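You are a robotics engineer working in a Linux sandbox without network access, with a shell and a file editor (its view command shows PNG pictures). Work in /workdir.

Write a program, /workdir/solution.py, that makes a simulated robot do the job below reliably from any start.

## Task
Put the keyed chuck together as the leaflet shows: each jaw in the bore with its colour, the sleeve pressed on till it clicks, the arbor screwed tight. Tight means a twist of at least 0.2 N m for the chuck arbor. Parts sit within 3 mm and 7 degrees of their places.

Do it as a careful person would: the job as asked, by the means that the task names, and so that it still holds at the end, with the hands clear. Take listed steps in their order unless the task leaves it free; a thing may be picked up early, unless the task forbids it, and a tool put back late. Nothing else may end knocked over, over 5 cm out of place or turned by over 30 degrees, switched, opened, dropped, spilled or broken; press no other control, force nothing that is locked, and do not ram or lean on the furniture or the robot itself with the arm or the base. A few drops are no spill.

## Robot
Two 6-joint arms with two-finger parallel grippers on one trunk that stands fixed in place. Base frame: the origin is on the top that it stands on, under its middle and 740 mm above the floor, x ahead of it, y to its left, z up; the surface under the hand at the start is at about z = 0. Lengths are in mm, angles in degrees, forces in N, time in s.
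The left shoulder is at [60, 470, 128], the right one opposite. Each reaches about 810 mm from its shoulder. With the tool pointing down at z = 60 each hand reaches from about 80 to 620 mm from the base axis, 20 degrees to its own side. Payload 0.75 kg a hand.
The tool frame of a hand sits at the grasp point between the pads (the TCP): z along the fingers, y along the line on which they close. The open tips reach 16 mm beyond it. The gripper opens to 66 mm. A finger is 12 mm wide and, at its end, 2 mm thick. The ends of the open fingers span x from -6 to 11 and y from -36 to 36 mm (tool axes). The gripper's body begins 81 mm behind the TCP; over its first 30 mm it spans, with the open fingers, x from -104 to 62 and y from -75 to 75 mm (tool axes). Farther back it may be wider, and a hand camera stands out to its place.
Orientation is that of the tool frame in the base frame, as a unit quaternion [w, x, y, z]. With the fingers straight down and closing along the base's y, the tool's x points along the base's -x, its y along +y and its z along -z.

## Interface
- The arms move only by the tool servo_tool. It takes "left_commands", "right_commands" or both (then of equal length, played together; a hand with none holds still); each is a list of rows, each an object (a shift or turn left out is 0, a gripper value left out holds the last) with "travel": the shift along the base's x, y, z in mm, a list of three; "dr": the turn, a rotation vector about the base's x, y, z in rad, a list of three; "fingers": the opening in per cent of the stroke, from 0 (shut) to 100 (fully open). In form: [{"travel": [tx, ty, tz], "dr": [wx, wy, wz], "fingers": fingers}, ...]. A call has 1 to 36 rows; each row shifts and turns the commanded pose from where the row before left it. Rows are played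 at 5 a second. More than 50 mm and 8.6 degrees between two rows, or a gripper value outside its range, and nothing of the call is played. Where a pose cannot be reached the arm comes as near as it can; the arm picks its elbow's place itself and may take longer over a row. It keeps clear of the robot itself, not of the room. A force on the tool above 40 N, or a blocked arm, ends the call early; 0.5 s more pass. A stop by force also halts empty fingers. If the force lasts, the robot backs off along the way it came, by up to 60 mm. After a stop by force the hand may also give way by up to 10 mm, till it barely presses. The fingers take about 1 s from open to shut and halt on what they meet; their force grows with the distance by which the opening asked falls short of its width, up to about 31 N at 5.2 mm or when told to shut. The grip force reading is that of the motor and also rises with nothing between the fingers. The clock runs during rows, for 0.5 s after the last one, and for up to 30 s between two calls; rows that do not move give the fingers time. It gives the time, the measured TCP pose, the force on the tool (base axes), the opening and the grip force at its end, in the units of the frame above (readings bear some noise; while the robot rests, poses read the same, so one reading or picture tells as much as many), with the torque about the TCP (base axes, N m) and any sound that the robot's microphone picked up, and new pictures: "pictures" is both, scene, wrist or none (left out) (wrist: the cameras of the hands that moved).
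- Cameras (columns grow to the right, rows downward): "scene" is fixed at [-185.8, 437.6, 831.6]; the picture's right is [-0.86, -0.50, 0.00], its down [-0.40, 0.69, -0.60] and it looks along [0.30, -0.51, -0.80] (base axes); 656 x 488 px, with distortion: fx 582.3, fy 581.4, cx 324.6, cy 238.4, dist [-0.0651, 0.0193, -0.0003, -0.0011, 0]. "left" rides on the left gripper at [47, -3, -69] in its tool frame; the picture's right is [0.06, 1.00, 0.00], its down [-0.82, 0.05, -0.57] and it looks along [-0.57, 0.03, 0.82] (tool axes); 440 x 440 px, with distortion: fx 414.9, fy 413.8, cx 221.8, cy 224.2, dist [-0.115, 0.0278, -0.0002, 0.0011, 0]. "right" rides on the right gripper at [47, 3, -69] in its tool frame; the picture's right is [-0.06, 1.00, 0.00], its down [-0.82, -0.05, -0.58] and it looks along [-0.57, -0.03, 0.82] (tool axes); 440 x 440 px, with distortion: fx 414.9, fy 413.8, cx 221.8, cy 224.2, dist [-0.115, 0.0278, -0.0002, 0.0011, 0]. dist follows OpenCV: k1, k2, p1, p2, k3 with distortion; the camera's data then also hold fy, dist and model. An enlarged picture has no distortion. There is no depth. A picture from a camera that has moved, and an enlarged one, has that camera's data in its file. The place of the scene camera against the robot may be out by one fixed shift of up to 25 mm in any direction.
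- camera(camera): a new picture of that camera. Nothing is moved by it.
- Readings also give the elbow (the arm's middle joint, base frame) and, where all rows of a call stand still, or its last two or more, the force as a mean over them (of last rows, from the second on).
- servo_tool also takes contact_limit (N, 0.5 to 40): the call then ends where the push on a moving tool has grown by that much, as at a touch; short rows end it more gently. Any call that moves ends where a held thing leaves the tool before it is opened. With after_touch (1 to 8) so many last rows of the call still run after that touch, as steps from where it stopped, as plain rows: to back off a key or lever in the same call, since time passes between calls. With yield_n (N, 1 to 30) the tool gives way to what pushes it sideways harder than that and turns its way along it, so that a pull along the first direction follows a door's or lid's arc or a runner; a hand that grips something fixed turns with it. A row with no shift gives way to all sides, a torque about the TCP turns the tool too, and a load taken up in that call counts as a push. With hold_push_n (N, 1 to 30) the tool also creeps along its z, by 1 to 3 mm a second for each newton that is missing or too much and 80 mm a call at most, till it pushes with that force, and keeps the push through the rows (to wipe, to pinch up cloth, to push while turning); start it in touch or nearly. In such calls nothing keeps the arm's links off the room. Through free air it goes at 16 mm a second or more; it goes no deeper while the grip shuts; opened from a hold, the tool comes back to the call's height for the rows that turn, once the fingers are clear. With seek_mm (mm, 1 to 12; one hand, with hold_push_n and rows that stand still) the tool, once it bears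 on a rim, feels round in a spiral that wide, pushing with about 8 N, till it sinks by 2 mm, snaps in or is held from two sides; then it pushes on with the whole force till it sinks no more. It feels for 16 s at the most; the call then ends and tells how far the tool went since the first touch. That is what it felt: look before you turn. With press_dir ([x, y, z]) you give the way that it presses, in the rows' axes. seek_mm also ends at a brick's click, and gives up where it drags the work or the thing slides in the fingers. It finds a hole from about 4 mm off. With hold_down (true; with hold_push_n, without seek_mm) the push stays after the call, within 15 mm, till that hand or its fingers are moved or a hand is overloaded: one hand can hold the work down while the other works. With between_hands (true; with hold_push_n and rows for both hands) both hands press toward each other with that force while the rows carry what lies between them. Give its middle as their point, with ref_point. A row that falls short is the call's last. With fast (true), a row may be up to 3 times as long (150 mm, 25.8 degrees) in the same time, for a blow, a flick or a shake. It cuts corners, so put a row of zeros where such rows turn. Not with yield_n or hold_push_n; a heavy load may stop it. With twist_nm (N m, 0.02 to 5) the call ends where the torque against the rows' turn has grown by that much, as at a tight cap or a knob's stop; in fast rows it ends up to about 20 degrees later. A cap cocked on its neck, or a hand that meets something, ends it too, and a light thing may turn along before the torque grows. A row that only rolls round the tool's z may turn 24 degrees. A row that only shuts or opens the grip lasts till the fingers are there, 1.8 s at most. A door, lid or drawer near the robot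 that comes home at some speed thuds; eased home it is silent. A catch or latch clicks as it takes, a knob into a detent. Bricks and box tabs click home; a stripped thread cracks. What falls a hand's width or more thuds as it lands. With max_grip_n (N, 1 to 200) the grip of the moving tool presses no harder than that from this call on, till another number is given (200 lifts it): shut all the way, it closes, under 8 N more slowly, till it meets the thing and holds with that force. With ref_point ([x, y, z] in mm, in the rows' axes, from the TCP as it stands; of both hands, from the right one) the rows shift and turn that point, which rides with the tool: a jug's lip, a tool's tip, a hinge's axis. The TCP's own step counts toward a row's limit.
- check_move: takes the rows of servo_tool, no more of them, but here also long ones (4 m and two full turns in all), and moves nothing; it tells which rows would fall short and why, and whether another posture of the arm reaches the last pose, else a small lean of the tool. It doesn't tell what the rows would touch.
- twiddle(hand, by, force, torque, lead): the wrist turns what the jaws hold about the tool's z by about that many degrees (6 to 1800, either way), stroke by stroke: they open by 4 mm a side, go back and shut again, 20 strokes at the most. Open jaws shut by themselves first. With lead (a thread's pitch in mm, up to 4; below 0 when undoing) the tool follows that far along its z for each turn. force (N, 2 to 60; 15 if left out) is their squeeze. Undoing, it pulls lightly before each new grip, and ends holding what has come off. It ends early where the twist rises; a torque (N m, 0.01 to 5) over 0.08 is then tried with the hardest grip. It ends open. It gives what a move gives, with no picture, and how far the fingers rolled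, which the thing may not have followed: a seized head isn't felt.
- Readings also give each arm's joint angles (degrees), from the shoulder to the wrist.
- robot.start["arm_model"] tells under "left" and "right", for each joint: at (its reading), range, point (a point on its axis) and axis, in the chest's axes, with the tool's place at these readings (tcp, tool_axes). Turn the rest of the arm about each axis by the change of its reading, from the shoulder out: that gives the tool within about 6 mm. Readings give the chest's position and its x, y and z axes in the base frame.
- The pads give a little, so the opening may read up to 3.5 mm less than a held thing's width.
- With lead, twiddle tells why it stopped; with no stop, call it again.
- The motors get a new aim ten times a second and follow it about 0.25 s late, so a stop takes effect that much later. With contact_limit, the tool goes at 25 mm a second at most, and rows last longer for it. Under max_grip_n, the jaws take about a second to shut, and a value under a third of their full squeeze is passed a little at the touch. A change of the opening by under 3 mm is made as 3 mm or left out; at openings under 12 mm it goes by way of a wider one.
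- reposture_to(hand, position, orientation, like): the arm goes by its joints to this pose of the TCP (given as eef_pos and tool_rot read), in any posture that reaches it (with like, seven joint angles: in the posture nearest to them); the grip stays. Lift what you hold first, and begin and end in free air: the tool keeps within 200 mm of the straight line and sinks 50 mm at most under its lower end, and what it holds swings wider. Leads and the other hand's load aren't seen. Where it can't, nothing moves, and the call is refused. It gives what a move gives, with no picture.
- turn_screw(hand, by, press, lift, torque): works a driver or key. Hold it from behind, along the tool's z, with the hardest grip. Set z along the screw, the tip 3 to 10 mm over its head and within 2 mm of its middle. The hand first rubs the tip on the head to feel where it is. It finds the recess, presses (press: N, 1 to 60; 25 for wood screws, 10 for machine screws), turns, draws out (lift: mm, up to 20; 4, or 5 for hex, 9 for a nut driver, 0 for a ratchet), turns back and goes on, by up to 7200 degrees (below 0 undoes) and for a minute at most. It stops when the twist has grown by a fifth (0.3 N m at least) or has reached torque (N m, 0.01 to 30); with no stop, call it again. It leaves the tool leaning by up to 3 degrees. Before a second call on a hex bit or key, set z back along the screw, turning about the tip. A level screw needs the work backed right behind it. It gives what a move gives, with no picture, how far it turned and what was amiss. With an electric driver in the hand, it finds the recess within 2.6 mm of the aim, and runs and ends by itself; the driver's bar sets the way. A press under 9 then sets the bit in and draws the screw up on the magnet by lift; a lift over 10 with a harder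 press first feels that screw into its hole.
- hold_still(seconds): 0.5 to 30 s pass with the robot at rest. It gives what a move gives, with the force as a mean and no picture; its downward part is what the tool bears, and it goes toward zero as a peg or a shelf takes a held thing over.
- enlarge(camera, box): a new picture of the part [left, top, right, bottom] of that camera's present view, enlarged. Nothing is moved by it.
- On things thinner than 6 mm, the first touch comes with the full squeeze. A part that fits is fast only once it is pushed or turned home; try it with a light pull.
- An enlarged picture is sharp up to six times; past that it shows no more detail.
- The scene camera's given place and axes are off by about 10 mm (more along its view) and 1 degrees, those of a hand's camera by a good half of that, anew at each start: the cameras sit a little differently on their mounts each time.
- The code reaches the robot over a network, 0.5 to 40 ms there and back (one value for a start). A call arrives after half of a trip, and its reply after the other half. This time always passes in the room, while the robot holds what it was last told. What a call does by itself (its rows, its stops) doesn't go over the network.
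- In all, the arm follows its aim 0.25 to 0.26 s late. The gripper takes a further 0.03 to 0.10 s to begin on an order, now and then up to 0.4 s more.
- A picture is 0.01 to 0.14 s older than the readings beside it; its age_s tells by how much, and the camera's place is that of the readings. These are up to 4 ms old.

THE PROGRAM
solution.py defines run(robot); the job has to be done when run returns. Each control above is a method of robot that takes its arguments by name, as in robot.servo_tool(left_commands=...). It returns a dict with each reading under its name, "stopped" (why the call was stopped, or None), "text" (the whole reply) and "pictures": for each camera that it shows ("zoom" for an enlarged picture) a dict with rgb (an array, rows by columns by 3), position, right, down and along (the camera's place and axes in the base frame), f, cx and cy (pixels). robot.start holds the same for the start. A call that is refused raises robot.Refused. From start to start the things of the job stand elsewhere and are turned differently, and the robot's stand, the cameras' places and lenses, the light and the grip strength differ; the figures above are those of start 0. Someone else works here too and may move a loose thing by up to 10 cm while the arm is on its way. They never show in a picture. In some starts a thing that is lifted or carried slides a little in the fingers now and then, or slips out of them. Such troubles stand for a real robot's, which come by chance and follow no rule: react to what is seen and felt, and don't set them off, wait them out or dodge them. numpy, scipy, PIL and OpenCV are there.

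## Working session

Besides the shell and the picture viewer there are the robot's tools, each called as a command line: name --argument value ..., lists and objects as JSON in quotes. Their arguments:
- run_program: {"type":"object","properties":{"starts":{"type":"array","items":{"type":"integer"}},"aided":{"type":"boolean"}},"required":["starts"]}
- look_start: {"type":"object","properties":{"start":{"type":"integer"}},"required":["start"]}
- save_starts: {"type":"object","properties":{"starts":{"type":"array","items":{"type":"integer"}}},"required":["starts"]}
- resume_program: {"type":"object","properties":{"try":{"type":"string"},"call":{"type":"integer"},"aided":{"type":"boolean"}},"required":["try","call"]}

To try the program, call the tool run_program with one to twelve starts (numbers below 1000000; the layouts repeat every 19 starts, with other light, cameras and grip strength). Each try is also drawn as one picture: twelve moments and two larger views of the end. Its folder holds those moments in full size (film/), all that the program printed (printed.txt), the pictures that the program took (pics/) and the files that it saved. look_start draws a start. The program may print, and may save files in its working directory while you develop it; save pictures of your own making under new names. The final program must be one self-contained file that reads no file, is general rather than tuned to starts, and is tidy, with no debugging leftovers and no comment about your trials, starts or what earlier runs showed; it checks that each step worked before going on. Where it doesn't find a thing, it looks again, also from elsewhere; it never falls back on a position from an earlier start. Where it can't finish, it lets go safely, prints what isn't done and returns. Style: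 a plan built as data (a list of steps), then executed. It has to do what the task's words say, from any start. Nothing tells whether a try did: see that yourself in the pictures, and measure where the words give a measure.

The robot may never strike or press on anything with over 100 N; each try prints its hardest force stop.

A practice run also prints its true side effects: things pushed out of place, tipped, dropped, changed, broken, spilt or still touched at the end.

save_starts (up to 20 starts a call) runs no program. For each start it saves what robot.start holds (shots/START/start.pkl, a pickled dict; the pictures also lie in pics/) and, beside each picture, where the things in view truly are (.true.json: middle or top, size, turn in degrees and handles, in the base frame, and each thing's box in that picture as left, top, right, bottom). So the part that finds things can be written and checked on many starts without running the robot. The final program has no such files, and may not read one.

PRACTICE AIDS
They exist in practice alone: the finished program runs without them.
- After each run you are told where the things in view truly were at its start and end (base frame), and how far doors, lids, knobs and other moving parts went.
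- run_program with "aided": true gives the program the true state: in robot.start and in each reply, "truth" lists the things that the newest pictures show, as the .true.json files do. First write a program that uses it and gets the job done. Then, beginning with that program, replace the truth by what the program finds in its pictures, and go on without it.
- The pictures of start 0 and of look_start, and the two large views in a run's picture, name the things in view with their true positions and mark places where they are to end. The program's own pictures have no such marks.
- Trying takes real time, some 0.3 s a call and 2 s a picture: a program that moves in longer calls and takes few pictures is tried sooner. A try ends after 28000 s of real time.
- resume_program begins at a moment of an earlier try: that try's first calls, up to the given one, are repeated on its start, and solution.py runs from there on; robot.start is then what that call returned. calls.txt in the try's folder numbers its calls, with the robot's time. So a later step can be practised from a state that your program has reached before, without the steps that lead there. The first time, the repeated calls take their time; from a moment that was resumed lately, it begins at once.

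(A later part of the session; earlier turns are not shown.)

```bash
cd /workdir && sed -n 10,28p src/c_vision.py; cat src/d_model.py src/e_find.py
```

```text
    return out.reshape(uv.shape[:-1] + image.shape[2:])


def ramp(value, low, high):
    return np.clip((value - low) / (high - low), 0, 1)


def facing(tone, blur):
    """For eight directions, how clearly an edge lies across it within about `blur` pixels."""
    tone = cv2.GaussianBlur(tone, (0, 0), max(.5, blur / 4))
    gx, gy = (cv2.Sobel(tone, -1, *order) / 8 for order in ((1, 0), (0, 1)))
    xx, xy, yy = (gx * gx).sum(2), (gx * gy).sum(2), (gy * gy).sum(2)
    slopes = [np.sqrt(np.abs(xx * c * c + 2 * xy * c * s + yy * s * s))
              for c, s in np.float32([(np.cos(a), np.sin(a)) for a in np.arange(8) * np.pi / 8])]
    disc, maps = cv2.getStructuringElement(cv2.MORPH_ELLIPSE, (2 * int(blur / 2) + 1,) * 2), []
    for k, across in enumerate(slopes):
        clear = np.clip((across - 1.5 * slopes[k - 4] - .004) / (across + .02), 0, 1)
        maps.append(cv2.GaussianBlur(cv2.dilate(clear, disc), (0, 0), max(.4, blur / 3)))
    return np.array(maps) - .7 * np.mean(maps, 0)


# ---------------------------------------------------------------- the arms' kinematics and their calibration

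SIDES = {'left': 1, 'right': -1}
UPPER_ARM, FOREARM, HAND = np.array([60., 0, 300]), 300., 199.7
JOINT_LOW, JOINT_HIGH = np.array([-30, -95, 28, -100, 15, -165]), np.array([74.5, 66, 160, 100, 121, 165])
MASSES = [(1, 1., (15, 0, 190)), (2, .5, (0, 0, 100)), (2, .5, (0, 0, 260)), (4, .4, (0, 0, 40)), (5, .7, (-10, 0, 110))]


def shoulder(side):
    return np.array([60., 470 * side, 128])


def chain(side, q):
    """The tool pose at these joint angles, with each joint's frame and axis."""
    axes = [-side * Z, Y, Y, -side * Z, Y, -side * Z]
    links = [shoulder(side), (0, 0, 0), UPPER_ARM, Z * FOREARM, (0, 0, 0), (0, 0, 0)]
    frames, pose = [], np.eye(4)
    for axis, link, value in zip(axes, links, q):
        pose = pose @ frame(rotation(np.radians(value) * axis), link)
        frames.append(pose)
    return pose @ shift(Z * HAND), np.array(frames), np.array([f[:3, :3] @ axis for f, axis in zip(frames, axes)])


def joints_for(side, poses):
    """Joint angles for one tool pose or a stack of them."""
    wrist = poses[..., :3, 3] - HAND * poses[..., :3, 2] - shoulder(side)
    swing, span, upper = np.arctan2(wrist[..., 1], wrist[..., 0]), norm(wrist, axis=-1), norm(UPPER_ARM)
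    lean = np.arccos(wrist[..., 2] / span)
    first, second = (np.arccos(np.clip((a * a + span * span - b * b) / (2 * a * span), -1, 1)) for a, b in ((upper, FOREARM), (FOREARM, upper)))
    first, second = lean - first - np.arctan2(*UPPER_ARM[::2]), lean + second
    c, s, cf, sf = np.cos(swing), np.sin(swing), np.cos(second), np.sin(second)
    forearm = np.stack([np.stack(row, -1) for row in ((c * cf, s * cf, -sf), (-s, c, 0 * c), (c * sf, s * sf, cf))], -2)
    m = forearm @ poses[..., :3, :3]
    twist, roll = np.arctan2(m[..., 1, 2], m[..., 0, 2]), np.arctan2(m[..., 2, 1], -m[..., 2, 0])
    return np.degrees(np.stack([-side * swing, first, second - first, -side * twist, np.arccos(m[..., 2, 2]), -side * roll], -1))


def joint_margin(q):
    return np.minimum(q - JOINT_LOW, JOINT_HIGH - q).min(-1)


def weight_torques(side, q):
    """The torque of the arm's own weight on each joint, in N m."""
    _, frames, axes = chain(side, q)
    torques = np.zeros(6)
    for link, mass, place in MASSES:
        levers = apply(frames[link], place) - frames[:link + 1, :3, 3]
        torques[:link + 1] += (np.cross(levers, -Z * mass * 9.81e-3) * axes[:link + 1]).sum(1)
    return torques


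def twists(pose, axes, points):
    """Steps of a pose, in its own frame, per degree about each of the axes."""
    return np.radians(np.c_[axes @ pose[:3, :3], np.cross(axes, pose[:3, 3] - points) @ pose[:3, :3]]).T


class ArmModel:
    """Where an arm's camera truly is for given joint readings.

    Its 30 numbers, six of each: joint offsets, joint gains, sag per N m, the base's error and the camera mount's error.
    """
    SPREAD = np.array([[3] * 6, [.6] * 6, [.01, .1, .15, .6, .5, .3], [.2, .2, .2, 1.5, 1.5, 1.5], [.6, .6, .6, 5, 5, 5]]).ravel()
    MIDDLE, SCALE = np.array([62, 10, 90, 20, 88, 20]), np.r_[[np.radians(1)] * 3, 1, 1, 1]

    def __init__(self, side, mount):
        self.side, self.mount, self.errors = side, mount, np.zeros((5, 6))

    def causes(self, q):
        return np.array([np.ones(6), np.radians(q - self.MIDDLE), weight_torques(self.side, q) - (0, 7, 4.8, 0, 0, 0)])

    def base(self):
        return shift(shoulder(self.side)) @ motion(self.errors[3] * self.SCALE) @ shift(-shoulder(self.side))

    def lens(self):
        return self.mount @ motion(self.errors[4] * self.SCALE)

    def camera(self, q, slopes=False):
        causes = self.causes(q)
        tool, frames, axes = chain(self.side, q + (causes * self.errors[:3]).sum(0))
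        camera = tool @ self.lens()
        if not slopes:
            return self.base() @ camera
        joints, slide = twists(camera, axes, frames[:, :3, 3]), np.r_[np.zeros((3, 3)), camera[:3, :3].T]
        return self.base() @ camera, np.hstack(
            [*(joints * cause for cause in causes), twists(camera, np.eye(3), shoulder(self.side)), slide, np.diag(self.SCALE)])

    def readings(self, camera, exact=True):
        """The joint readings that put the camera at a pose; for a stack of poses, to within half a degree."""
        true = joints_for(self.side, inv(self.base()) @ camera @ inv(self.lens()))
        q = true - self.errors[0] - self.errors[1] * np.radians(true - self.MIDDLE)
        return true - (self.causes(q) * self.errors[:3]).sum(0) if exact else q


Sighting = collections.namedtuple('Sighting', 'hand q place seen weight')


class Calibration:
    """Fits both arms' models, and the places of things that stand flat on the table, to all sightings of them."""
    JITTER = np.r_[[np.radians(.12)] * 3, .3, .3, .3]

    def __init__(self, models):
        self.models, self.places, self.sightings, self.doubt = models, [], [], None

    def new_place(self, pose):
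        self.places.append(np.array([*pose[:2, 3], heading(pose[:3, 0])]))
        return len(self.places) - 1

    def pose(self, place):
        x, y, yaw = self.places[place]
        return shift(x, y, 0) @ turn(Z, yaw)

    def sighting(self, view, match, place):
        seen = inv(view.pose) @ match.pose
        rot, at = seen[:3, :3], seen[:3, 3]
        carry = np.block([[rot, np.zeros((3, 3))], [np.cross(at, rot.T).T, rot]])
        doubt = carry @ inv(match.information / 6 + np.diag([10, 10, 10, 1e-3, 1e-3, 1e-3])) @ carry.T + np.diag(self.JITTER ** 2)
        return Sighting(view.hand.name, view.q, place, seen, np.linalg.cholesky(inv(doubt)).T)

    def misfit(self, sighting):
        """A sighting's weighted error, its slopes, and the numbers of the state that they belong to."""
        camera, slopes = self.models[sighting.hand].camera(sighting.q, True)
        pose = self.pose(sighting.place)
        moves = np.c_[np.r_[np.zeros((3, 2)), camera[:2, :3].T], twists(camera, Z[None], pose[:3, 3])]
        index = np.r_[30 * list(self.models).index(sighting.hand) + np.arange(30), 60 + 3 * sighting.place + np.arange(3)]
        return sighting.weight @ step_of(inv(camera) @ pose @ inv(sighting.seen)), sighting.weight @ np.c_[-slopes, moves], index

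    def surprise(self, sighting):
        """By how many standard deviations a new sighting differs from what is expected."""
        error, slopes, index = self.misfit(sighting)
        return np.sqrt(error @ np.linalg.solve(slopes @ self.doubt[np.ix_(index, index)] @ slopes.T + np.eye(6), error))

    def add(self, sighting):
        self.sightings.append(sighting)
        self.solve()

    def solve(self):
        hands = list(self.models)
        for _ in range(3):
            state = np.concatenate([self.models[hand].errors.ravel() for hand in hands] + self.places)
            prior = np.r_[np.tile(ArmModel.SPREAD, 2) ** -2., np.zeros(3 * len(self.places))]
            normal, push = np.diag(prior + 1e-6), -prior * state
            for sighting in self.sightings:
                error, slopes, index = self.misfit(sighting)
                trust = 1 / np.sqrt(1 + error @ error / 16)
                normal[np.ix_(index, index)] += trust * slopes.T @ slopes
                push[index] -= trust * slopes.T @ error
            self.doubt = inv(normal)
            state = state + self.doubt @ push
            for i, hand in enumerate(hands):
                self.models[hand].errors = state[30 * i:30 * i + 30].reshape(5, 6)
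            self.places = list(state[60:].reshape(-1, 3))


# ---------------------------------------------------------------- finding things in pictures


def quality(match):
    return match.share * (.55 + .45 * match.paint)


def find_fingers(pictures, mount, width):
    """The camera's pose in the frame of the grip, from pictures that all show the same empty fingers."""
    view = View({**pictures[0], 'rgb': np.max([picture['rgb'] for picture in pictures], 0)}, mount)
    fingers = fingers_shape(width)
    pose = view.slide(fingers, np.eye(4), 110, scales=np.arange(.7, 1.35, .012))
    match = fit([view], fingers, shift(pose[:3, 3]), (.7, 8), reaches=(8, 6, 4, 3, 2, 2), slop=(.001, .001))
    return inv(match.pose) @ mount, match.share


def find_body(view, covers=lambda pose: ()):
    """The chuck body, from any two of the coloured marks on its stand and collar."""
    marks = [(colour, apply(turn(Z, azimuth), radius * X), view.at_height(blob, z) - z * Z)
             for colour, azimuth in BORES.items() for radius, z in ((DOT_RADIUS, STAND_TOP), (22.4, COLLAR))
             for blob in view.blobs(colour, 15, 2500)]
    guesses = []
    for (one, a, seen_a), (other, b, seen_b) in itertools.combinations(marks, 2):
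        if one != other and abs(norm(seen_a - seen_b) / norm(a - b) - 1) < .17:
            middle = (seen_a + seen_b) / 2
            middle += (middle + 30 * Z - view.pose[:3, 3]) * (norm(a - b) / norm(seen_a - seen_b) - 1)
            pose = shift(middle) @ turn(Z, heading(seen_b - seen_a) - heading(b - a)) @ shift(-(a + b) / 2)
            guesses.append(fit([view], BODY, pose, (5, 12), covers(pose), (8, 5)))
    guesses = [fit([view], BODY, guess.pose, (5, 12), covers(guess.pose), (10, 7, 5, 3, 2, 2))
               for guess in sorted(guesses, key=quality)[-3:]]
    return max(guesses, key=quality, default=None)


def evidence(match):
    """How much of the picture speaks for a match, less how much speaks against it."""
    return match.count * (quality(match) - .3)


def fit_hold(view, shape, hold, spread):
    return fit([view], shape, view.grip @ hold, spread, reaches=(6, 4, 3, 2), axes=view.grip[:3, :3], slop=(.01, .05))


def find_hold(view, shape, hold, site):
    """The likeliest pose of a held part that may have slid, or pivoted about its site, between the flat pads."""
    slides, guesses = lattice(np.arange(-14, 14.1, .7), [0], np.arange(-4, 4.)), []
    for pitch, depth in lattice(range(-36, 37, 4), (-4, 4, 12, 20)):
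        trial = shift(0, 0, depth) @ turn(Y, pitch, apply(hold, site)) @ hold
        edges = view.outline(shape, view.grip @ trial)
        if len(edges):
            uv = view.project(apply(view.grip, apply(trial, edges[:, :3]) + slides[:, None]))
            u, v = np.int32(np.clip(uv + .5, 0, view.size - 1)).T
            score = (view.facing[direction_bins(view.normals(edges, view.grip @ trial)[1])[:, None], v, u] - .12).sum(0)
            guesses.append((score.max(), shift(slides[score.argmax()]) @ trial))
    guesses.sort(key=lambda guess: -guess[0])
    return max((fit_hold(view, shape, guess, ((1, 6, 1), (3, .7, 3))) for _, guess in guesses[:12]), key=evidence, default=None)


def find_flat(views, shape, box, covers, yaws=range(0, 360, 3)):
    """A large thing that stands flat on the table."""
    poses = sum(Chart(views, box, 2 + shape.reach / 200).peaks(shape, [[turn(Z, yaw) for yaw in yaws[k::4]] for k in range(4)], 3, 3), [])
    return max((fit(views, shape, pose, ((1, 1, 3), 5), covers, slop=(.7, 3)) for pose in poses), key=quality)


def resting(shape, up, floor=0):
    """The pose in which the shape's own direction `up` points up and its lowest point is on the floor."""
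    pose = align(unit(np.array(up, float)), Z)
    return shift(0, 0, floor - apply(pose, shape.points)[:, 2].min()) @ pose


def leaning(tilt, azimuth=0):
    return apply(turn(Z, azimuth) @ turn(Y, tilt), Z)


def ways_to_lie(shape, rests, step):
    """All poses to be searched: each (up, floor) at each turn about the vertical."""
    return [[turn(Z, yaw) @ pose for yaw in range(0, 1 if shape.round and abs(pose[2, 2]) > .999 else 360, step)]
            for pose in (resting(shape, up, floor) for up, floor in rests)]


def find_part(chart, shape, groups, covers, merit, places, each, allowed=True):
    """Matches for a part at different places, the best first."""
    matches = []
    for guesses in chart.peaks(shape, groups, places, each, allowed):
        middle = apply(guesses[0], shape.middle)
        around = middle + lattice(*[(-14, 14)] * 2, [0])
        views = sorted(chart.views, key=lambda view: norm(view.pose[:3, 3] - middle) - 50 * view.shows(around, []).sum())[:4]
        rough = sorted((fit(views, shape, pose, (12, 5), covers, (5, 3)) for pose in guesses), key=merit, reverse=True)
        matches.append(max((fit(views, shape, match.pose, (12, 5), covers, (4, 3, 2, 2)) for match in rough[:1 + each // 3]), key=merit))
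    return sorted(matches, key=merit, reverse=True)


def lying(*tilts):
    return [(leaning(tilt), floor) for tilt in tilts for floor in (0, 9)]


RESTS = {
    'jaw': lying(0, 90) + [(leaning(tilt), 0) for tilt in (78, 102)],
    'half': lying(0, 180, 90, 270) + [(leaning(tilt, azimuth), 0) for tilt in (20, 38, 160) for azimuth in range(0, 360, 60)],
    'sleeve': lying(0, 90, 180) + [(leaning(16), 0)],
    'ring': lying(0) + [(Z, 17), (leaning(18), 0)],
    'arbor': lying(0, 30, 60, 79, 90, 104),
}
```

```bash
cd /workdir && cat src/f_hand.py
```

```text
# ---------------------------------------------------------------- one arm with its gripper and camera

STROKE = 66
DOWN = frame(np.diag([-1., 1, -1]))


class Trouble(Exception):
    """Something did not go as planned; the step is taken up again from what is seen."""


def read_pose(reply, name):
    w, x, y, z = reply[name + '_tool_rot']
    return frame(Rotation.from_quat([x, y, z, w]).as_matrix(), reply[name + '_eef_pos'])


def camera_pose(picture):
    axes = np.array([picture['right'], picture['down'], picture['along']]).T
    return frame(Rotation.from_matrix(axes).as_matrix(), picture['position'])


class Hand:
    """Works in true poses of the grip, whose frame is tied to the fingertips as the camera sees them.

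    A moving joint trails its command by the friction band; `slack` is how far it trails now.
    """
    SPRINGS, BAND = np.radians([260, 260, 300, 55, 55, 30]), np.array([.15, .64, .3, .2, .22, .15])
    SAG = np.array([0, .1, .09, .3, .1, 0])

    def __init__(self, robot, name):
        self.robot, self.name, self.side = robot, name, SIDES[name]
        mount = inv(read_pose(robot.start, name)) @ camera_pose(robot.start['pictures'][name])
        self.model, self.eye = ArmModel(self.side, mount), mount
        self.slack, self.held, self.hold, self.heard, self.balks = np.zeros(6), None, None, '', []
        self.read(robot.start)

    def read(self, reply):
        self.q = joints_for(self.side, read_pose(reply, self.name))
        self.width, self.reply = reply[self.name + '_width'], reply

    @property
    def pose(self):
        return self.pose_at(self.q)

    def pose_at(self, q):
        return self.model.camera(q) @ inv(self.eye)

    def joints(self, pose):
        return self.model.readings(pose @ self.eye, exact=pose.ndim == 2)

    def reachable(self, pose):
        """The pose, leant about the fingertips as little as it takes to keep the joints within their ranges."""
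        tips = apply(pose, 12 * Z)
        poses = np.array([turn(axis, lean, tips) @ pose for lean in range(9) for axis in (Y, self.side * -X, -Y, self.side * X)])
        return poses[(joint_margin(self.joints(poses)) > -.6).argmax()]

    def misgivings(self, q):
        """A cost for joint angles near those at which something went wrong."""
        return sum(3 * ramp(np.abs(q - balk).max(-1), 22, 6) for balk in self.balks)

    def slopes(self, point):
        """Turn (rad) and shift of a point of the grip, per degree of each joint."""
        _, frames, axes = chain(self.side, self.q)
        return twists(shift(apply(self.pose, point)), axes, frames[:, :3, 3])

    def order(self, q):
        """The tool pose to be commanded for the arm to sag to these joint angles."""
        return chain(self.side, q - self.SAG * weight_torques(self.side, q))[0]

    def send(self, commands, fingers=None, **options):
        """Plays joint commands as rows; tells whether all of them were played."""
        rows, last = [], self.order(self.q + self.slack)
        for command in commands:
            pose = self.order(command)
            distance, degrees = gap(pose, last)
            count = 1 + int(max(distance / 49, degrees / 8.4))
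            rows += count * [{'travel': ((pose - last)[:3, 3] / count).tolist(), 'dr': (rotvec(pose @ inv(last)) / count).tolist()}]
            last = pose
        if fingers is not None:
            rows[:1] = [{**(rows[0] if rows else {}), 'fingers': float(np.clip(100 * fingers / STROKE, 0, 100))}]
        aim = commands[-1] if len(commands) else self.q + self.slack
        for first in range(0, len(rows), 36):
            self.read(self.robot.servo_tool(**{self.name + '_commands': rows[first:first + 36]}, pictures='none', **options))
            self.heard += self.reply['text'].lower()
            if self.reply['stopped'] or 'out of reach' in self.reply['text']:
                self.slack = np.zeros(6)
                return False
        self.slack = aim - self.q
        return True

    def play(self, path, pace=35, touching=False, push=None, **options):
        """Follows joint waypoints at `pace` mm a row, allowing for friction. Unless `touching`, the way is to be free.

        `push` is a (force, point of the grip) that builds up on the way.
        """
        steps, start = [self.q], self.q
        if joint_margin(np.array(path)).min() < min(-1.6, joint_margin(self.q) - .5):
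            raise Trouble('a pose is out of reach')
        for goal in path:
            distance, degrees = gap(chain(self.side, steps[-1])[0], chain(self.side, goal)[0])
            count = 1 + int(max(distance, degrees * 5, np.abs(goal - steps[-1]).max() * 5) / pace)
            steps += list(np.linspace(steps[-1], goal, count + 1)[1:])
        if pace > 10 and len(steps) > 2:
            steps[-1:] = [goal + share * (steps[-2] - goal) for share in (.4, .12, 0)]
        lead, turned, commands = np.zeros(6), self.q, []
        load = np.zeros(6) if push is None else np.degrees(self.slopes(push[1])[3:].T @ push[0]) / 1000 / self.SPRINGS
        for i, q in enumerate(steps[1:], 1):
            moving = np.abs(q - turned) > .04
            lead, turned = np.where(moving, np.sign(q - turned) * self.BAND, lead), np.where(moving, q, turned)
            commands.append(q + lead + load * i / (len(steps) - 1))
        whole = self.send(commands + commands[-1:] * 2 + [goal + load], **options)
        if not touching:
            if not whole:
                self.balks.append(goal)
                raise Trouble('the %s arm was stopped: %s' % (self.name, self.reply['stopped'] or 'out of reach'))
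            self.slack = np.clip(self.slack, -self.BAND, self.BAND) / 2 * (np.abs(self.q - start).max() < 3)
        return whole

    def straight(self, *poses, step=8):
        """Joint waypoints along straight lines from here through the poses."""
        path, last = [], self.pose
        for pose in poses:
            count = 1 + int(max(gap(pose, last)) / step)
            path += [self.joints(blend(last, pose, k / count)) for k in range(1, count + 1)]
            last = pose
        return path

    def miss(self, pose, point):
        return apply(pose, point) - apply(self.pose, point)

    def settle(self, pose, point=(0, 0, 10), within=.6, tries=9, weights=(1, 1, .5)):
        """Nudges the joints till a point of the grip is where the pose puts it; returns how far off it stays.

        A joint that moves at all slips by a little more or less than asked, so as few are moved as will do.
        """
        scale = np.r_[np.degrees([.45] * 3), weights]
        for left in range(tries, -1, -1):
            error = scale * np.r_[rotvec(pose @ inv(self.pose)), self.miss(pose, point)]
            if not left or norm(error[3:]) < within * (1 if left > 3 else 1.5) and norm(error[:3]) < .75:
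                return norm(error[3:])
            options, slopes = [], scale[:, None] * self.slopes(point)
            for moved in itertools.islice(itertools.product((0, 1), repeat=6), 1, None):
                some = slopes * moved
                step = np.linalg.solve(some.T @ some + .03 * np.eye(6), some.T @ error)
                options.append((np.sum((error - some @ step) ** 2) + np.sum((.16 * some) ** 2), step.tolist()))
            self.play([self.q + min(options)[1]], pace=9)

    def relax(self):
        """Takes off whatever push is left."""
        self.send([self.q])

    def take(self, part, grasp, hold):
        self.held, self.grasp, self.hold, self.first_hold, self.clarity = part, grasp, hold, hold, .6

    def lost_hold(self):
        return self.width < max(self.grasp.width - 5, .8)

    def spread(self, width):
        self.send([], fingers=width, max_grip_n=200)

    def squeeze(self, force):
        self.send([], fingers=0, max_grip_n=force)

    def look(self):
        reply = self.robot.camera(camera=self.name)
        picture, self.heard = reply['pictures'][self.name], self.heard + reply['text'].lower()
        view = View(picture, None)
        view.hand, view.picture, view.width = self, picture, self.width
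        view.q = joints_for(self.side, camera_pose(picture) @ inv(self.model.mount))
        view.load = self.held and (self.held.shape, self.hold)
        return self.place_view(view)

    def place_view(self, view):
        """Sets a view's pose and covers by what is now known of the arm."""
        view.grip = self.pose_at(view.q)
        view.pose, view.covers = view.grip @ self.eye, [(fingers_shape(view.width), view.grip)]
        return view
```

```bash
cd /workdir && cat src/g_world.py
```

```text
# ---------------------------------------------------------------- the parts, their grasps and their ways into the chuck

Grasp = collections.namedtuple('Grasp', 'pose site width cost final')


def grasps_at(sites, width, depths, final=True, extra=0, best=8):
    """Grasps about sites whose y is the line of closing, at all pitches, with the site at several spots on the pads.

    At a pitch of 35, the camera looks down the site's z.
    """
    return [Grasp(site @ turn(Y, pitch) @ DOWN @ shift(-x, 0, -depth), site[:3, 3], width,
                  extra + min(abs(pitch - best) / 30, 2) ** 2 + abs(x) / 4 + (depth - depths[0]) / 2, final)
            for site in sites for pitch in np.arange(-172.5, 181, 7.5) for depth in depths for x in (0, -2.5, 2.5)]


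class Part:
    """A loose part. `seats` are its places in the body's frame; `way` gives its offsets from a seat, far to near.

    It is aimed to within `play`, pushed in with `push`, and may stop `short` of the way's end.
    """

    def __init__(self, name, kind, shape, grasps, seats, way, play, push, short=2, force=200, side='left'):
        self.name, self.kind, self.shape, self.grasps, self.seats, self.way = name, kind, shape, grasps, seats, way
        self.play, self.push, self.short, self.force, self.side = play, push, short, force, side
        self.pose, self.seat, self.on_body = None, None, None
        self.leads, self.last_y = [], 245 * SIDES[side]
        self.spins = np.array([turn(Z, spin) for spin in (range(0, 360, 10) if shape.round else [0])])

    def middle(self):
        return apply(self.pose, self.shape.middle)

    def astray(self):
        """How far the part is from its seat, in mm and degrees."""
        off = inv(self.seat) @ self.on_body
        return norm(apply(off, self.shape.middle) - self.shape.middle), angle(off[:3, 2], Z) if self.shape.round else gap(off, np.eye(4))[1]


def nut_seats(yaw):
    return [shift(0, 0, COLLAR) @ turn(Z, yaw + side) for side in (0, 180)]


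def make_parts():
    parts, caps = [], grasps_at([shift(0, 0, 49)], 9, (10, 13.5))
    slants = [angle(grasp.pose[:3, :3] @ (-.51, 0, .86), -Z) for grasp in caps]
    caps = [grasp._replace(cost=grasp.cost + 1.5 * (slant < 10) + 2 * (slant > 48)) for grasp, slant in zip(caps, slants)]
    for colour, azimuth in BORES.items():
        seat = turn(Z, azimuth) @ shift(BORE_RADIUS, 0, COLLAR) @ turn(Y, BORE_LEAN) @ shift(0, 0, -34)
        parts.append(Part(colour + ' jaw', 'jaw', jaw_shape(colour), caps, [seat],
                          [shift(6, 0, 50), shift(.6, 0, 38), shift(0, 0, 14)], 1, 5, short=7))
    across = grasps_at([shift(2.5, 0, 6) @ turn(Z, flip) for flip in (0, 180)], 49, (12, 13.5))
    askew = grasps_at([shift(1.2, 0, 6) @ turn(Z, flip + skew) for flip in (0, 180) for skew in (-9, 9)], 49, (12.5,), extra=2)
    wall = grasps_at([turn(Z, at) @ shift(22.7, 0, 6) @ turn(Y, 7) @ turn(Z, flip) for at in range(-60, 61, 20) for flip in (-90, 90)],
                     3.8, (12.5,), final=False, extra=1)
    faces = grasps_at([turn(Z, at) @ shift(22.7, 0, 5) @ turn(X, flip) for at in (-65, 65) for flip in (-90, 90)], 10, (12,), final=False)
    for name in ('first nut half', 'second nut half'):
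        parts.append(Part(name, 'half', HALF, across + askew + wall + faces, nut_seats(0),
                          [shift(17, 0, 25), shift(14, 0, 2.5), shift(1, 0, 1.5)], .9, 5, force=12))
    parts.append(Part('sleeve', 'sleeve', SLEEVE, grasps_at([shift(0, 0, 26)], 55, (9,), best=22), [shift(0, 0, FLANGE)],
                      [shift(0, 0, 50), shift(0, 0, 19), shift(0, 0, 7)], .7, 12, side='right'))
    parts.append(Part('back ring', 'ring', RING, grasps_at([shift(0, 0, 2.5)], 32, (13.5, 15), best=15), [shift(0, 0, SHOULDER)],
                      [shift(0, 0, 16), shift(0, 0, 6.5), shift(0, 0, 1.5)], .5, 8, side='right'))
    parts.append(Part('arbor', 'arbor', ARBOR, grasps_at([shift(0, 0, 22)], 26, (8, 11), best=35), [shift(0, 0, SPIGOT - 13.7)],
                      [shift(0, 0, 28), shift(0, 0, 16.5), shift(0, 0, 7.5)], .5, 6, side='right'))
    return parts


def column(profile):
    top = max(z for _, z in profile)
    return Shape([], [], [Lathe([(0, 0), *profile, (0, top)])], (0, 0, top / 2), np.hypot(profile[0][0], top / 2))


class World:
    """What is known to stand on the table, and the zones round the arms' bases that the robot keeps its hands out of."""

    def __init__(self):
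        self.parts, self.body = make_parts(), None
        post, base = column([(52, 0), (52, 42), (36, 42), (36, 120), (12, 330)]), column([(104, 0), (104, 18), (66, 18), (66, 170)])
        self.fixed = {'post': (post, np.eye(4)), 'left base': (base, shift(60, 470, 0)), 'right base': (base, shift(60, -470, 0))}
        self.zones = [(column([(113, 0), (113, 82), (60, 100)]), shift(60, 470 * side, 0)) for side in SIDES.values()]

    def part(self, name):
        return next(part for part in self.parts if part.name == name)

    def halves(self):
        return [part for part in self.parts if part.kind == 'half']

    def move_body(self, pose):
        self.body = pose
        for part in self.parts:
            if part.on_body is not None:
                part.pose = pose @ part.on_body

    def things(self, *skip):
        body = [(BODY, self.body)] if self.body is not None and BODY not in skip else []
        fixed = [thing for thing in self.fixed.values() if thing[0] not in skip]
        return [*fixed, *body, *((p.shape, p.pose) for p in self.parts if p.pose is not None and p not in skip)]

    def holders(self, part):
        """The poses in which a part stands in the holes, or on the peg, of the boards."""
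        spots = {'jaw': [('left board', (x, 45, 9)) for x in (-55, 0, 55)], 'ring': [('right board', (48, -40, 17))],
                 'arbor': [('right board', (10, 45, 11))]}
        return [self.fixed[board][1] @ shift(spot) for board, spot in spots.get(part.kind, ())]

    def free_spot(self, side, part):
        """A flat place on one side, on the table or on a board, with as much room round it as can be had."""
        spots = lattice(np.arange(130, 291, 10), side * np.arange(120, 381, 10), (0, 9))
        ground, air = rings((1, 3), (14, 3), (26, 3), (36, 3), pitch=9), rings((20, 26), (40, 26), (60, 26), pitch=14)
        flat = np.abs(self.clearance(spots[:, None] + ground, part) - 3).max(1) < 1
        room = self.clearance(spots[:, None] + air, part).min(1)
        return spots[(100 * flat + np.minimum(room, 17) - norm(spots - (205, 260 * side, 0), axis=1) / 15).argmax()]

    def clearance(self, points, *skip, far=25, zones=()):
        """Each point's distance from the table and from the things on it, up to `far`."""
        flat = points.reshape(-1, 3)
        clear = np.minimum(flat[:, 2], far)
        for shape, pose in (*self.things(*skip), *zones):
            offset = flat - apply(pose, shape.middle)
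            near = np.flatnonzero(np.einsum('ij,ij->i', offset, offset) < (shape.reach + far) ** 2)
            if len(near):
                clear[near] = np.minimum(clear[near], shape.distance(apply(inv(pose), flat[near])))
        return clear.reshape(points.shape[:-1])

    def room(self, poses, points, *skip, zones=()):
        """The least clearance of the points when carried to each of a stack of poses."""
        least = [self.clearance(points @ np.swapaxes(some[:, :3, :3], 1, 2) + some[:, None, :3, 3], *skip, zones=zones).min(1)
                 for some in np.array_split(poses, 1 + len(poses) // 400) if len(some)]
        return np.concatenate([np.zeros(0), *least])

    def hand_room(self, poses, width, *skip):
        """Clearance of a hand at each pose; its bulk is kept farther off than its fingers."""
        fingers, bulk = (self.room(poses, points, *skip, zones=self.zones) for points in hand_points(round(width)))
        return np.minimum(fingers, bulk - 3)

    def load_room(self, hand, poses, width):
        """Clearance of a hand, together with what it holds, at each pose."""
        room = self.hand_room(poses, width)
        return room if hand.held is None else np.minimum(room, self.room(poses @ hand.hold, hand.held.shape.points))

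    def grounded(self, part, pose):
        """The pose, laid flat if it nearly is, and raised or lowered onto what bears the part."""
        for held in self.holders(part):
            if gap(pose, held)[0] < 4 and angle(pose[:3, 2], Z) < 8:
                return shift(0, 0, held[2, 3] - pose[2, 3]) @ frame(align(pose[:3, 2], Z)[:3, :3] @ pose[:3, :3], pose[:3, 3])
        up = Z * np.sign(pose[2, 2])
        if angle(pose[:3, 2], up) < 6:
            middle = apply(pose, part.shape.middle)
            pose = shift(middle) @ align(pose[:3, 2], up) @ shift(-middle) @ pose
        rises = np.arange(-5, 5.1, .25)
        free = self.room(np.array([shift(0, 0, rise) @ pose for rise in rises]), part.shape.points, part) > -.2
        return shift(0, 0, rises[free.argmax()]) @ pose if free.any() and not free[0] else pose

    def merit(self, part, match):
        """The quality of a match, less for a pose that floats above, or sinks into, whatever could bear it."""
        points = apply(match.pose, part.shape.points)
        clear = self.clearance(points, part)
        if part.kind in ('jaw', 'arbor') and match.pose[2, 2] > .7:
            clear = np.where(part.shape.points[:, 2] < 24, np.maximum(clear, 0), clear)
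        return quality(match) * (1 - .5 * ramp(abs(clear.min()), 2.5, 8))


# ---------------------------------------------------------------- planning

NEVER = 1e6


def pose_costs(world, hand, poses, widths, *skip, need=.8):
    """What it costs to have the hand at each pose with its fingers at each of the widths.

    `need` is the least room that will do, in mm for the hand and in degrees for the joints.
    """
    q = hand.joints(poses)
    margin = joint_margin(q)
    cost = np.where((margin > need) & (poses[:, 2, 2] < -.3), 6 * ramp(margin, 5, -5) + hand.misgivings(q), NEVER)
    for width in widths:
        live = np.flatnonzero(cost < NEVER)
        room = world.hand_room(poses[live], width, *skip)
        cost[live] += np.where(room > need, 16 * ramp(room, 4, -4) ** 2 + ramp(room, 12, 0), NEVER)
    return cost / len(widths)


def opening(width):
    return min(width + 13, STROKE)


def upright_frame(part, pose):
    """The same pose of a round part, spun so that its own y lies level."""
    if not part.shape.round or abs(pose[2, 2]) > .9999:
        return pose
    return pose @ turn(Z, heading(pose[2, :2]))


def reach_costs(world, hand, part, pose, grasps, need=.8):
    """For each grasp, the cost of taking or leaving the part lying in this pose, and the best pose of the grip."""
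    spun = upright_frame(part, pose) @ part.spins
    grips = (spun[None] @ np.array([grasp.pose for grasp in grasps])[:, None]).reshape(-1, 4, 4)
    widths, cost = np.repeat([grasp.width for grasp in grasps], len(spun)), np.full(len(grips), NEVER)
    for width in set(widths):
        live = np.flatnonzero((widths == width) & (np.abs(grips[:, 2, 1]) < .75) & (grips[:, 2, 2] < -.5))
        cost[live] = pose_costs(world, hand, grips[live], (opening(width), width), part, need=need)
        live = live[cost[live] < NEVER / 9]
        cost[live] += pose_costs(world, hand, grips[live] @ shift(0, 0, -30), (opening(width),), part, need=need) / 2
    cost = (cost + 3 * (1 + grips[:, 2, 2]) + 4 * grips[:, 2, 1] ** 2).reshape(len(grasps), -1)
    return cost.min(1), grips.reshape(len(grasps), -1, 4, 4)[np.arange(len(grasps)), cost.argmin(1)]


def free_seats(world, part):
    return [seat for seat in part.seats if not any(other.seat is not None and other is not part and other.kind == part.kind
                                                   and np.allclose(other.seat, seat) for other in world.parts)]


def seat_costs(world, hand, part, grasps, need=.3):
    """For each grasp, the cost of bringing the part into the chuck, with the best seat and spin."""
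    options = [(seat, spin) for seat in free_seats(world, part) for spin in part.spins]
    holds = np.array([grasp.pose for grasp in grasps])[:, None]
    cost = np.repeat([0 if grasp.final else NEVER for grasp in grasps], len(options)).astype(float)
    width = next((grasp.width for grasp in grasps if grasp.final), 0)
    twin = world.halves() if part.kind == 'half' else []
    for offset, back, extra in ((part.way[-1], 0, 7), (part.way[-1], 25, 7), (part.way[0], 0, 0)):
        poses = (np.array([world.body @ seat @ offset @ spin for seat, spin in options])[None] @ holds).reshape(-1, 4, 4)
        live = np.flatnonzero(cost < NEVER / 9)
        cost[live] += pose_costs(world, hand, poses[live] @ shift(0, 0, -back), (width + extra,), part, *twin, need=need) / 2
    cost += 3 * (1 + poses[:, 2, 2]) + np.abs(hand.joints(poses)[:, 5]) / 150
    cost = cost.reshape(len(grasps), -1)
    return cost.min(1), [options[k] for k in cost.argmin(1)]


def choose_nut_seats(world, hands):
    """Turns the split of the nut from its place as little as it takes for the hands to bring both halves."""
    half, options = copy.copy(world.halves()[0]), []
    grasps = [grasp for grasp in half.grasps if grasp.final and grasp.pose[2, 2] < -.75]
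    for yaw in (0, 15, -15, 30, -30, 45, -45, 60, -60):
        if options and min(options)[0] < abs(yaw) / 6 + 3:
            break
        cost = abs(yaw) / 6
        for seat in nut_seats(yaw):
            half.seats = [seat]
            cost += (seat_costs(world, hands[half.side], half, grasps)[0] + [grasp.cost for grasp in grasps]).min()
        options.append((cost, yaw))
    for half in world.halves():
        half.seats = nut_seats(min(options)[1])


def resting_places(world, hand, part):
    """Poses in which a part can be laid down on the hand's side of the table."""
    ups = {'jaw': [X], 'half': [Z, -X], 'sleeve': [Z, X], 'ring': [Z], 'arbor': [X]}[part.kind]
    spot = world.free_spot(hand.side, part)
    poses = sum(ways_to_lie(part.shape, [(up, 0) for up in ups], 30), [])
    return [shift(spot - apply(pose, part.shape.middle) * (1, 1, 0)) @ pose for pose in poses]


Move = collections.namedtuple('Move', 'cost hand grasp grip rest')


def best_move(world, hands, part):
    """How to take a part next: for the chuck at once or, where that is awkward, to be laid down at `rest` first."""
    detour, grasps, moves, able = 7, part.grasps, [], []
    own = np.array([grasp.cost for grasp in grasps])
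    for hand in hands:
        now, grips = reach_costs(world, hand, part, part.pose, grasps)
        if now.min() < NEVER / 9:
            now, later = now + own + 3 * (hand.side * part.middle()[1] < 0), seat_costs(world, hand, part, grasps)[0]
            k = (now + later).argmin()
            moves.append(Move((now + later)[k], hand, grasps[k], grips[k], None))
            able.append((hand, now, grips, later))
    for hand, now, grips, later in able:
        if min(move.cost for move in moves) < min(now) + min(own + later) + detour:
            break
        rests = resting_places(world, hand, part)
        reach = np.array([reach_costs(world, hand, part, rest, grasps)[0] for rest in rests])
        value = (reach + own + later).min(1)
        for _ in range(2):
            value = np.minimum(value, (reach + own + (reach + value[:, None]).min(0)).min(1) + detour)
        total = now + reach + value[:, None] + detour
        j, k = np.unravel_index(total.argmin(), total.shape)
        moves.append(Move(total[j, k], hand, grasps[k], grips[k], rests[j]))
    moves = [move for move in moves if move.cost < NEVER / 9]
    if not moves:
        raise Trouble('no hand can bring the %s to its place' % part.name)
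    return min(moves, key=lambda move: move.cost)


def best_orbit(world, hands, centre, depth, widths, skip, sweeps, bias=np.zeros_like):
    """The hand, and its grips from first to last in the frame of `centre`, for turning something about that frame's z.

    `sweeps` lists turns in degrees with what each costs; `bias` gives the cost of beginning at each azimuth.
    """
    azimuths, leans, options = np.arange(0, 360, 5), np.arange(-40, 41, 5), []

    def grip(azimuth, lean):
        return turn(Z, azimuth) @ turn(Y, lean) @ DOWN @ shift(0, 0, -depth)

    poses = centre @ np.array([grip(azimuth, lean) for lean, azimuth in lattice(leans, azimuths)])
    for name, hand in hands.items():
        cost = (pose_costs(world, hand, poses, widths, *skip, need=.2) + 5 * (1 + poses[:, 2, 2])
                + pose_costs(world, hand, poses @ shift(0, 0, -25), widths[:1], *skip, need=.2) / 2).reshape(len(leans), -1)
        for sweep, extra in sweeps:
            steps = np.int32(np.sign(sweep)) * np.arange(2 + int(abs(sweep) / 5 - .1))
            total = np.max([np.roll(cost, -step, 1) for step in steps], 0) + bias(azimuths) + extra + (hand.side * hand.pose[1, 3] > 370)
            i, k = np.unravel_index(total.argmin(), total.shape)
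            options.append((total[i, k], name, leans[i], azimuths[k], sweep))
    cost, name, lean, azimuth, sweep = min(options)
    if cost >= NEVER / 9:
        raise Trouble('no hand can turn round the chuck')
    return hands[name], np.array([grip(azimuth + gone, lean) for gone in np.linspace(0, sweep, 2 + int(abs(sweep) / 7.5))])


def overhead(x, y, z, lean=35):
    """A pose of the grip; with this lean, the camera looks straight down."""
    return shift(x, y, z) @ turn(Y, lean) @ DOWN


def route(world, hand, goal, width=None):
    """Joint waypoints to a pose, backed off and lifted at both ends as far as it takes to pass clear of everything."""
    width = max(hand.width, width or 0)

    def room(corners):
        """The clearance along a path, and the degrees gone."""
        path = np.vstack([np.linspace(a, b, 2 + int(np.abs(a - b).max() / 2)) for a, b in zip(corners, corners[1:])])
        poses = np.array([hand.pose_at(q) for q in path])
        return world.load_room(hand, poses, width), np.r_[0, np.cumsum(np.abs(np.diff(path, axis=0)).max(1))]

    def free(corners):
        clear, gone = room(corners)
        first, last = (end - 1 - .3 * abs(end) for end in clear[[0, -1]])
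        return (clear >= np.minimum(12, np.minimum(first + gone / 2, last + (gone[-1] - gone) / 2))).all()

    def near(pose):
        return np.clip(hand.joints(pose), JOINT_LOW, JOINT_HIGH)

    def backed_off(pose):
        for distance, way in itertools.product((0, 20, 40, 65), (-pose[:3, 2], Z, pose[:3, 0], -pose[:3, 0])):
            corners = [hand.joints(pose), near(shift(distance * way) @ pose)]
            if room(corners)[0][-1] > 20 and free(corners):
                return hand.pose_at(corners[1])
        return pose

    if joint_margin(hand.joints(goal)) < -1.5:
        raise Trouble('a pose is out of reach')
    for back, via in itertools.product((False, True), ([], [overhead(180, 180 * hand.side, 270, 20)])):
        ends = [backed_off(pose) if back else pose for pose in (hand.pose, goal)]
        for lift in (0, 15, 30, 50, 75, 105, 140):
            floor = min(pose[2, 3] for pose in ends) + lift
            lifted = [shift(0, 0, max(floor - pose[2, 3], lift / 3)) @ pose for pose in ends if lift]
            corners = [*map(near, ends[:back] + lifted[:1] + via + lifted[1:] + ends[1:1 + back]), hand.joints(goal)]
            if free([hand.q, *corners]):
                return corners
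    raise Trouble('no free way for the %s arm' % hand.name)


def viewpoint(world, hand, target, distance, tilt, unlike=(), skip=()):
    """A free pose of the grip that shows the target from about this tilt, and from another side than `unlike`."""
    cameras = np.array([shift(target) @ turn(Z, azimuth) @ turn(Y, lean) @ turn(Z, roll - azimuth - 90) @ DOWN @ shift(0, 0, -distance)
                        for lean in (0, 12, 24, 36, 48) for azimuth in range(0, 360 if lean else 1, 30) for roll in range(0, 360, 30)])
    poses = cameras @ inv(hand.eye)
    q = hand.joints(poses)
    cost = (np.abs(np.degrees(np.arccos(np.clip(-cameras[:, 2, 2], -1, 1))) - tilt) / 8 + np.abs(q - hand.q).max(1) / 45
            + 2 * (1 + poses[:, 2, 2]) + NEVER * (joint_margin(q) < 2) + 2 * ramp(q[:, 2], 70, 40) + hand.misgivings(q))
    for view in unlike:
        cost += 8 * ramp(norm(cameras[:, :3, 2] - unit(target - view.pose[:3, 3]), axis=1), .6, 0)
    around = target + lattice(*[(-8, 8)] * 2, [4])
    for k in np.argsort(cost)[:60]:
        clear = world.hand_room(poses[k:k + 1], STROKE)[0]
        hidden = sum(shape.hides(apply(inv(pose), around), apply(inv(pose), cameras[k, :3, 3])).sum() for shape, pose in world.things(*skip))
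        cost[k] += hidden - 100 + 2 * ramp(clear, 22, 14) if clear > 14 else NEVER
    if cost.min() > 0:
        raise Trouble('no place from which the %s hand can look' % hand.name)
    return poses[cost.argmin()]
```

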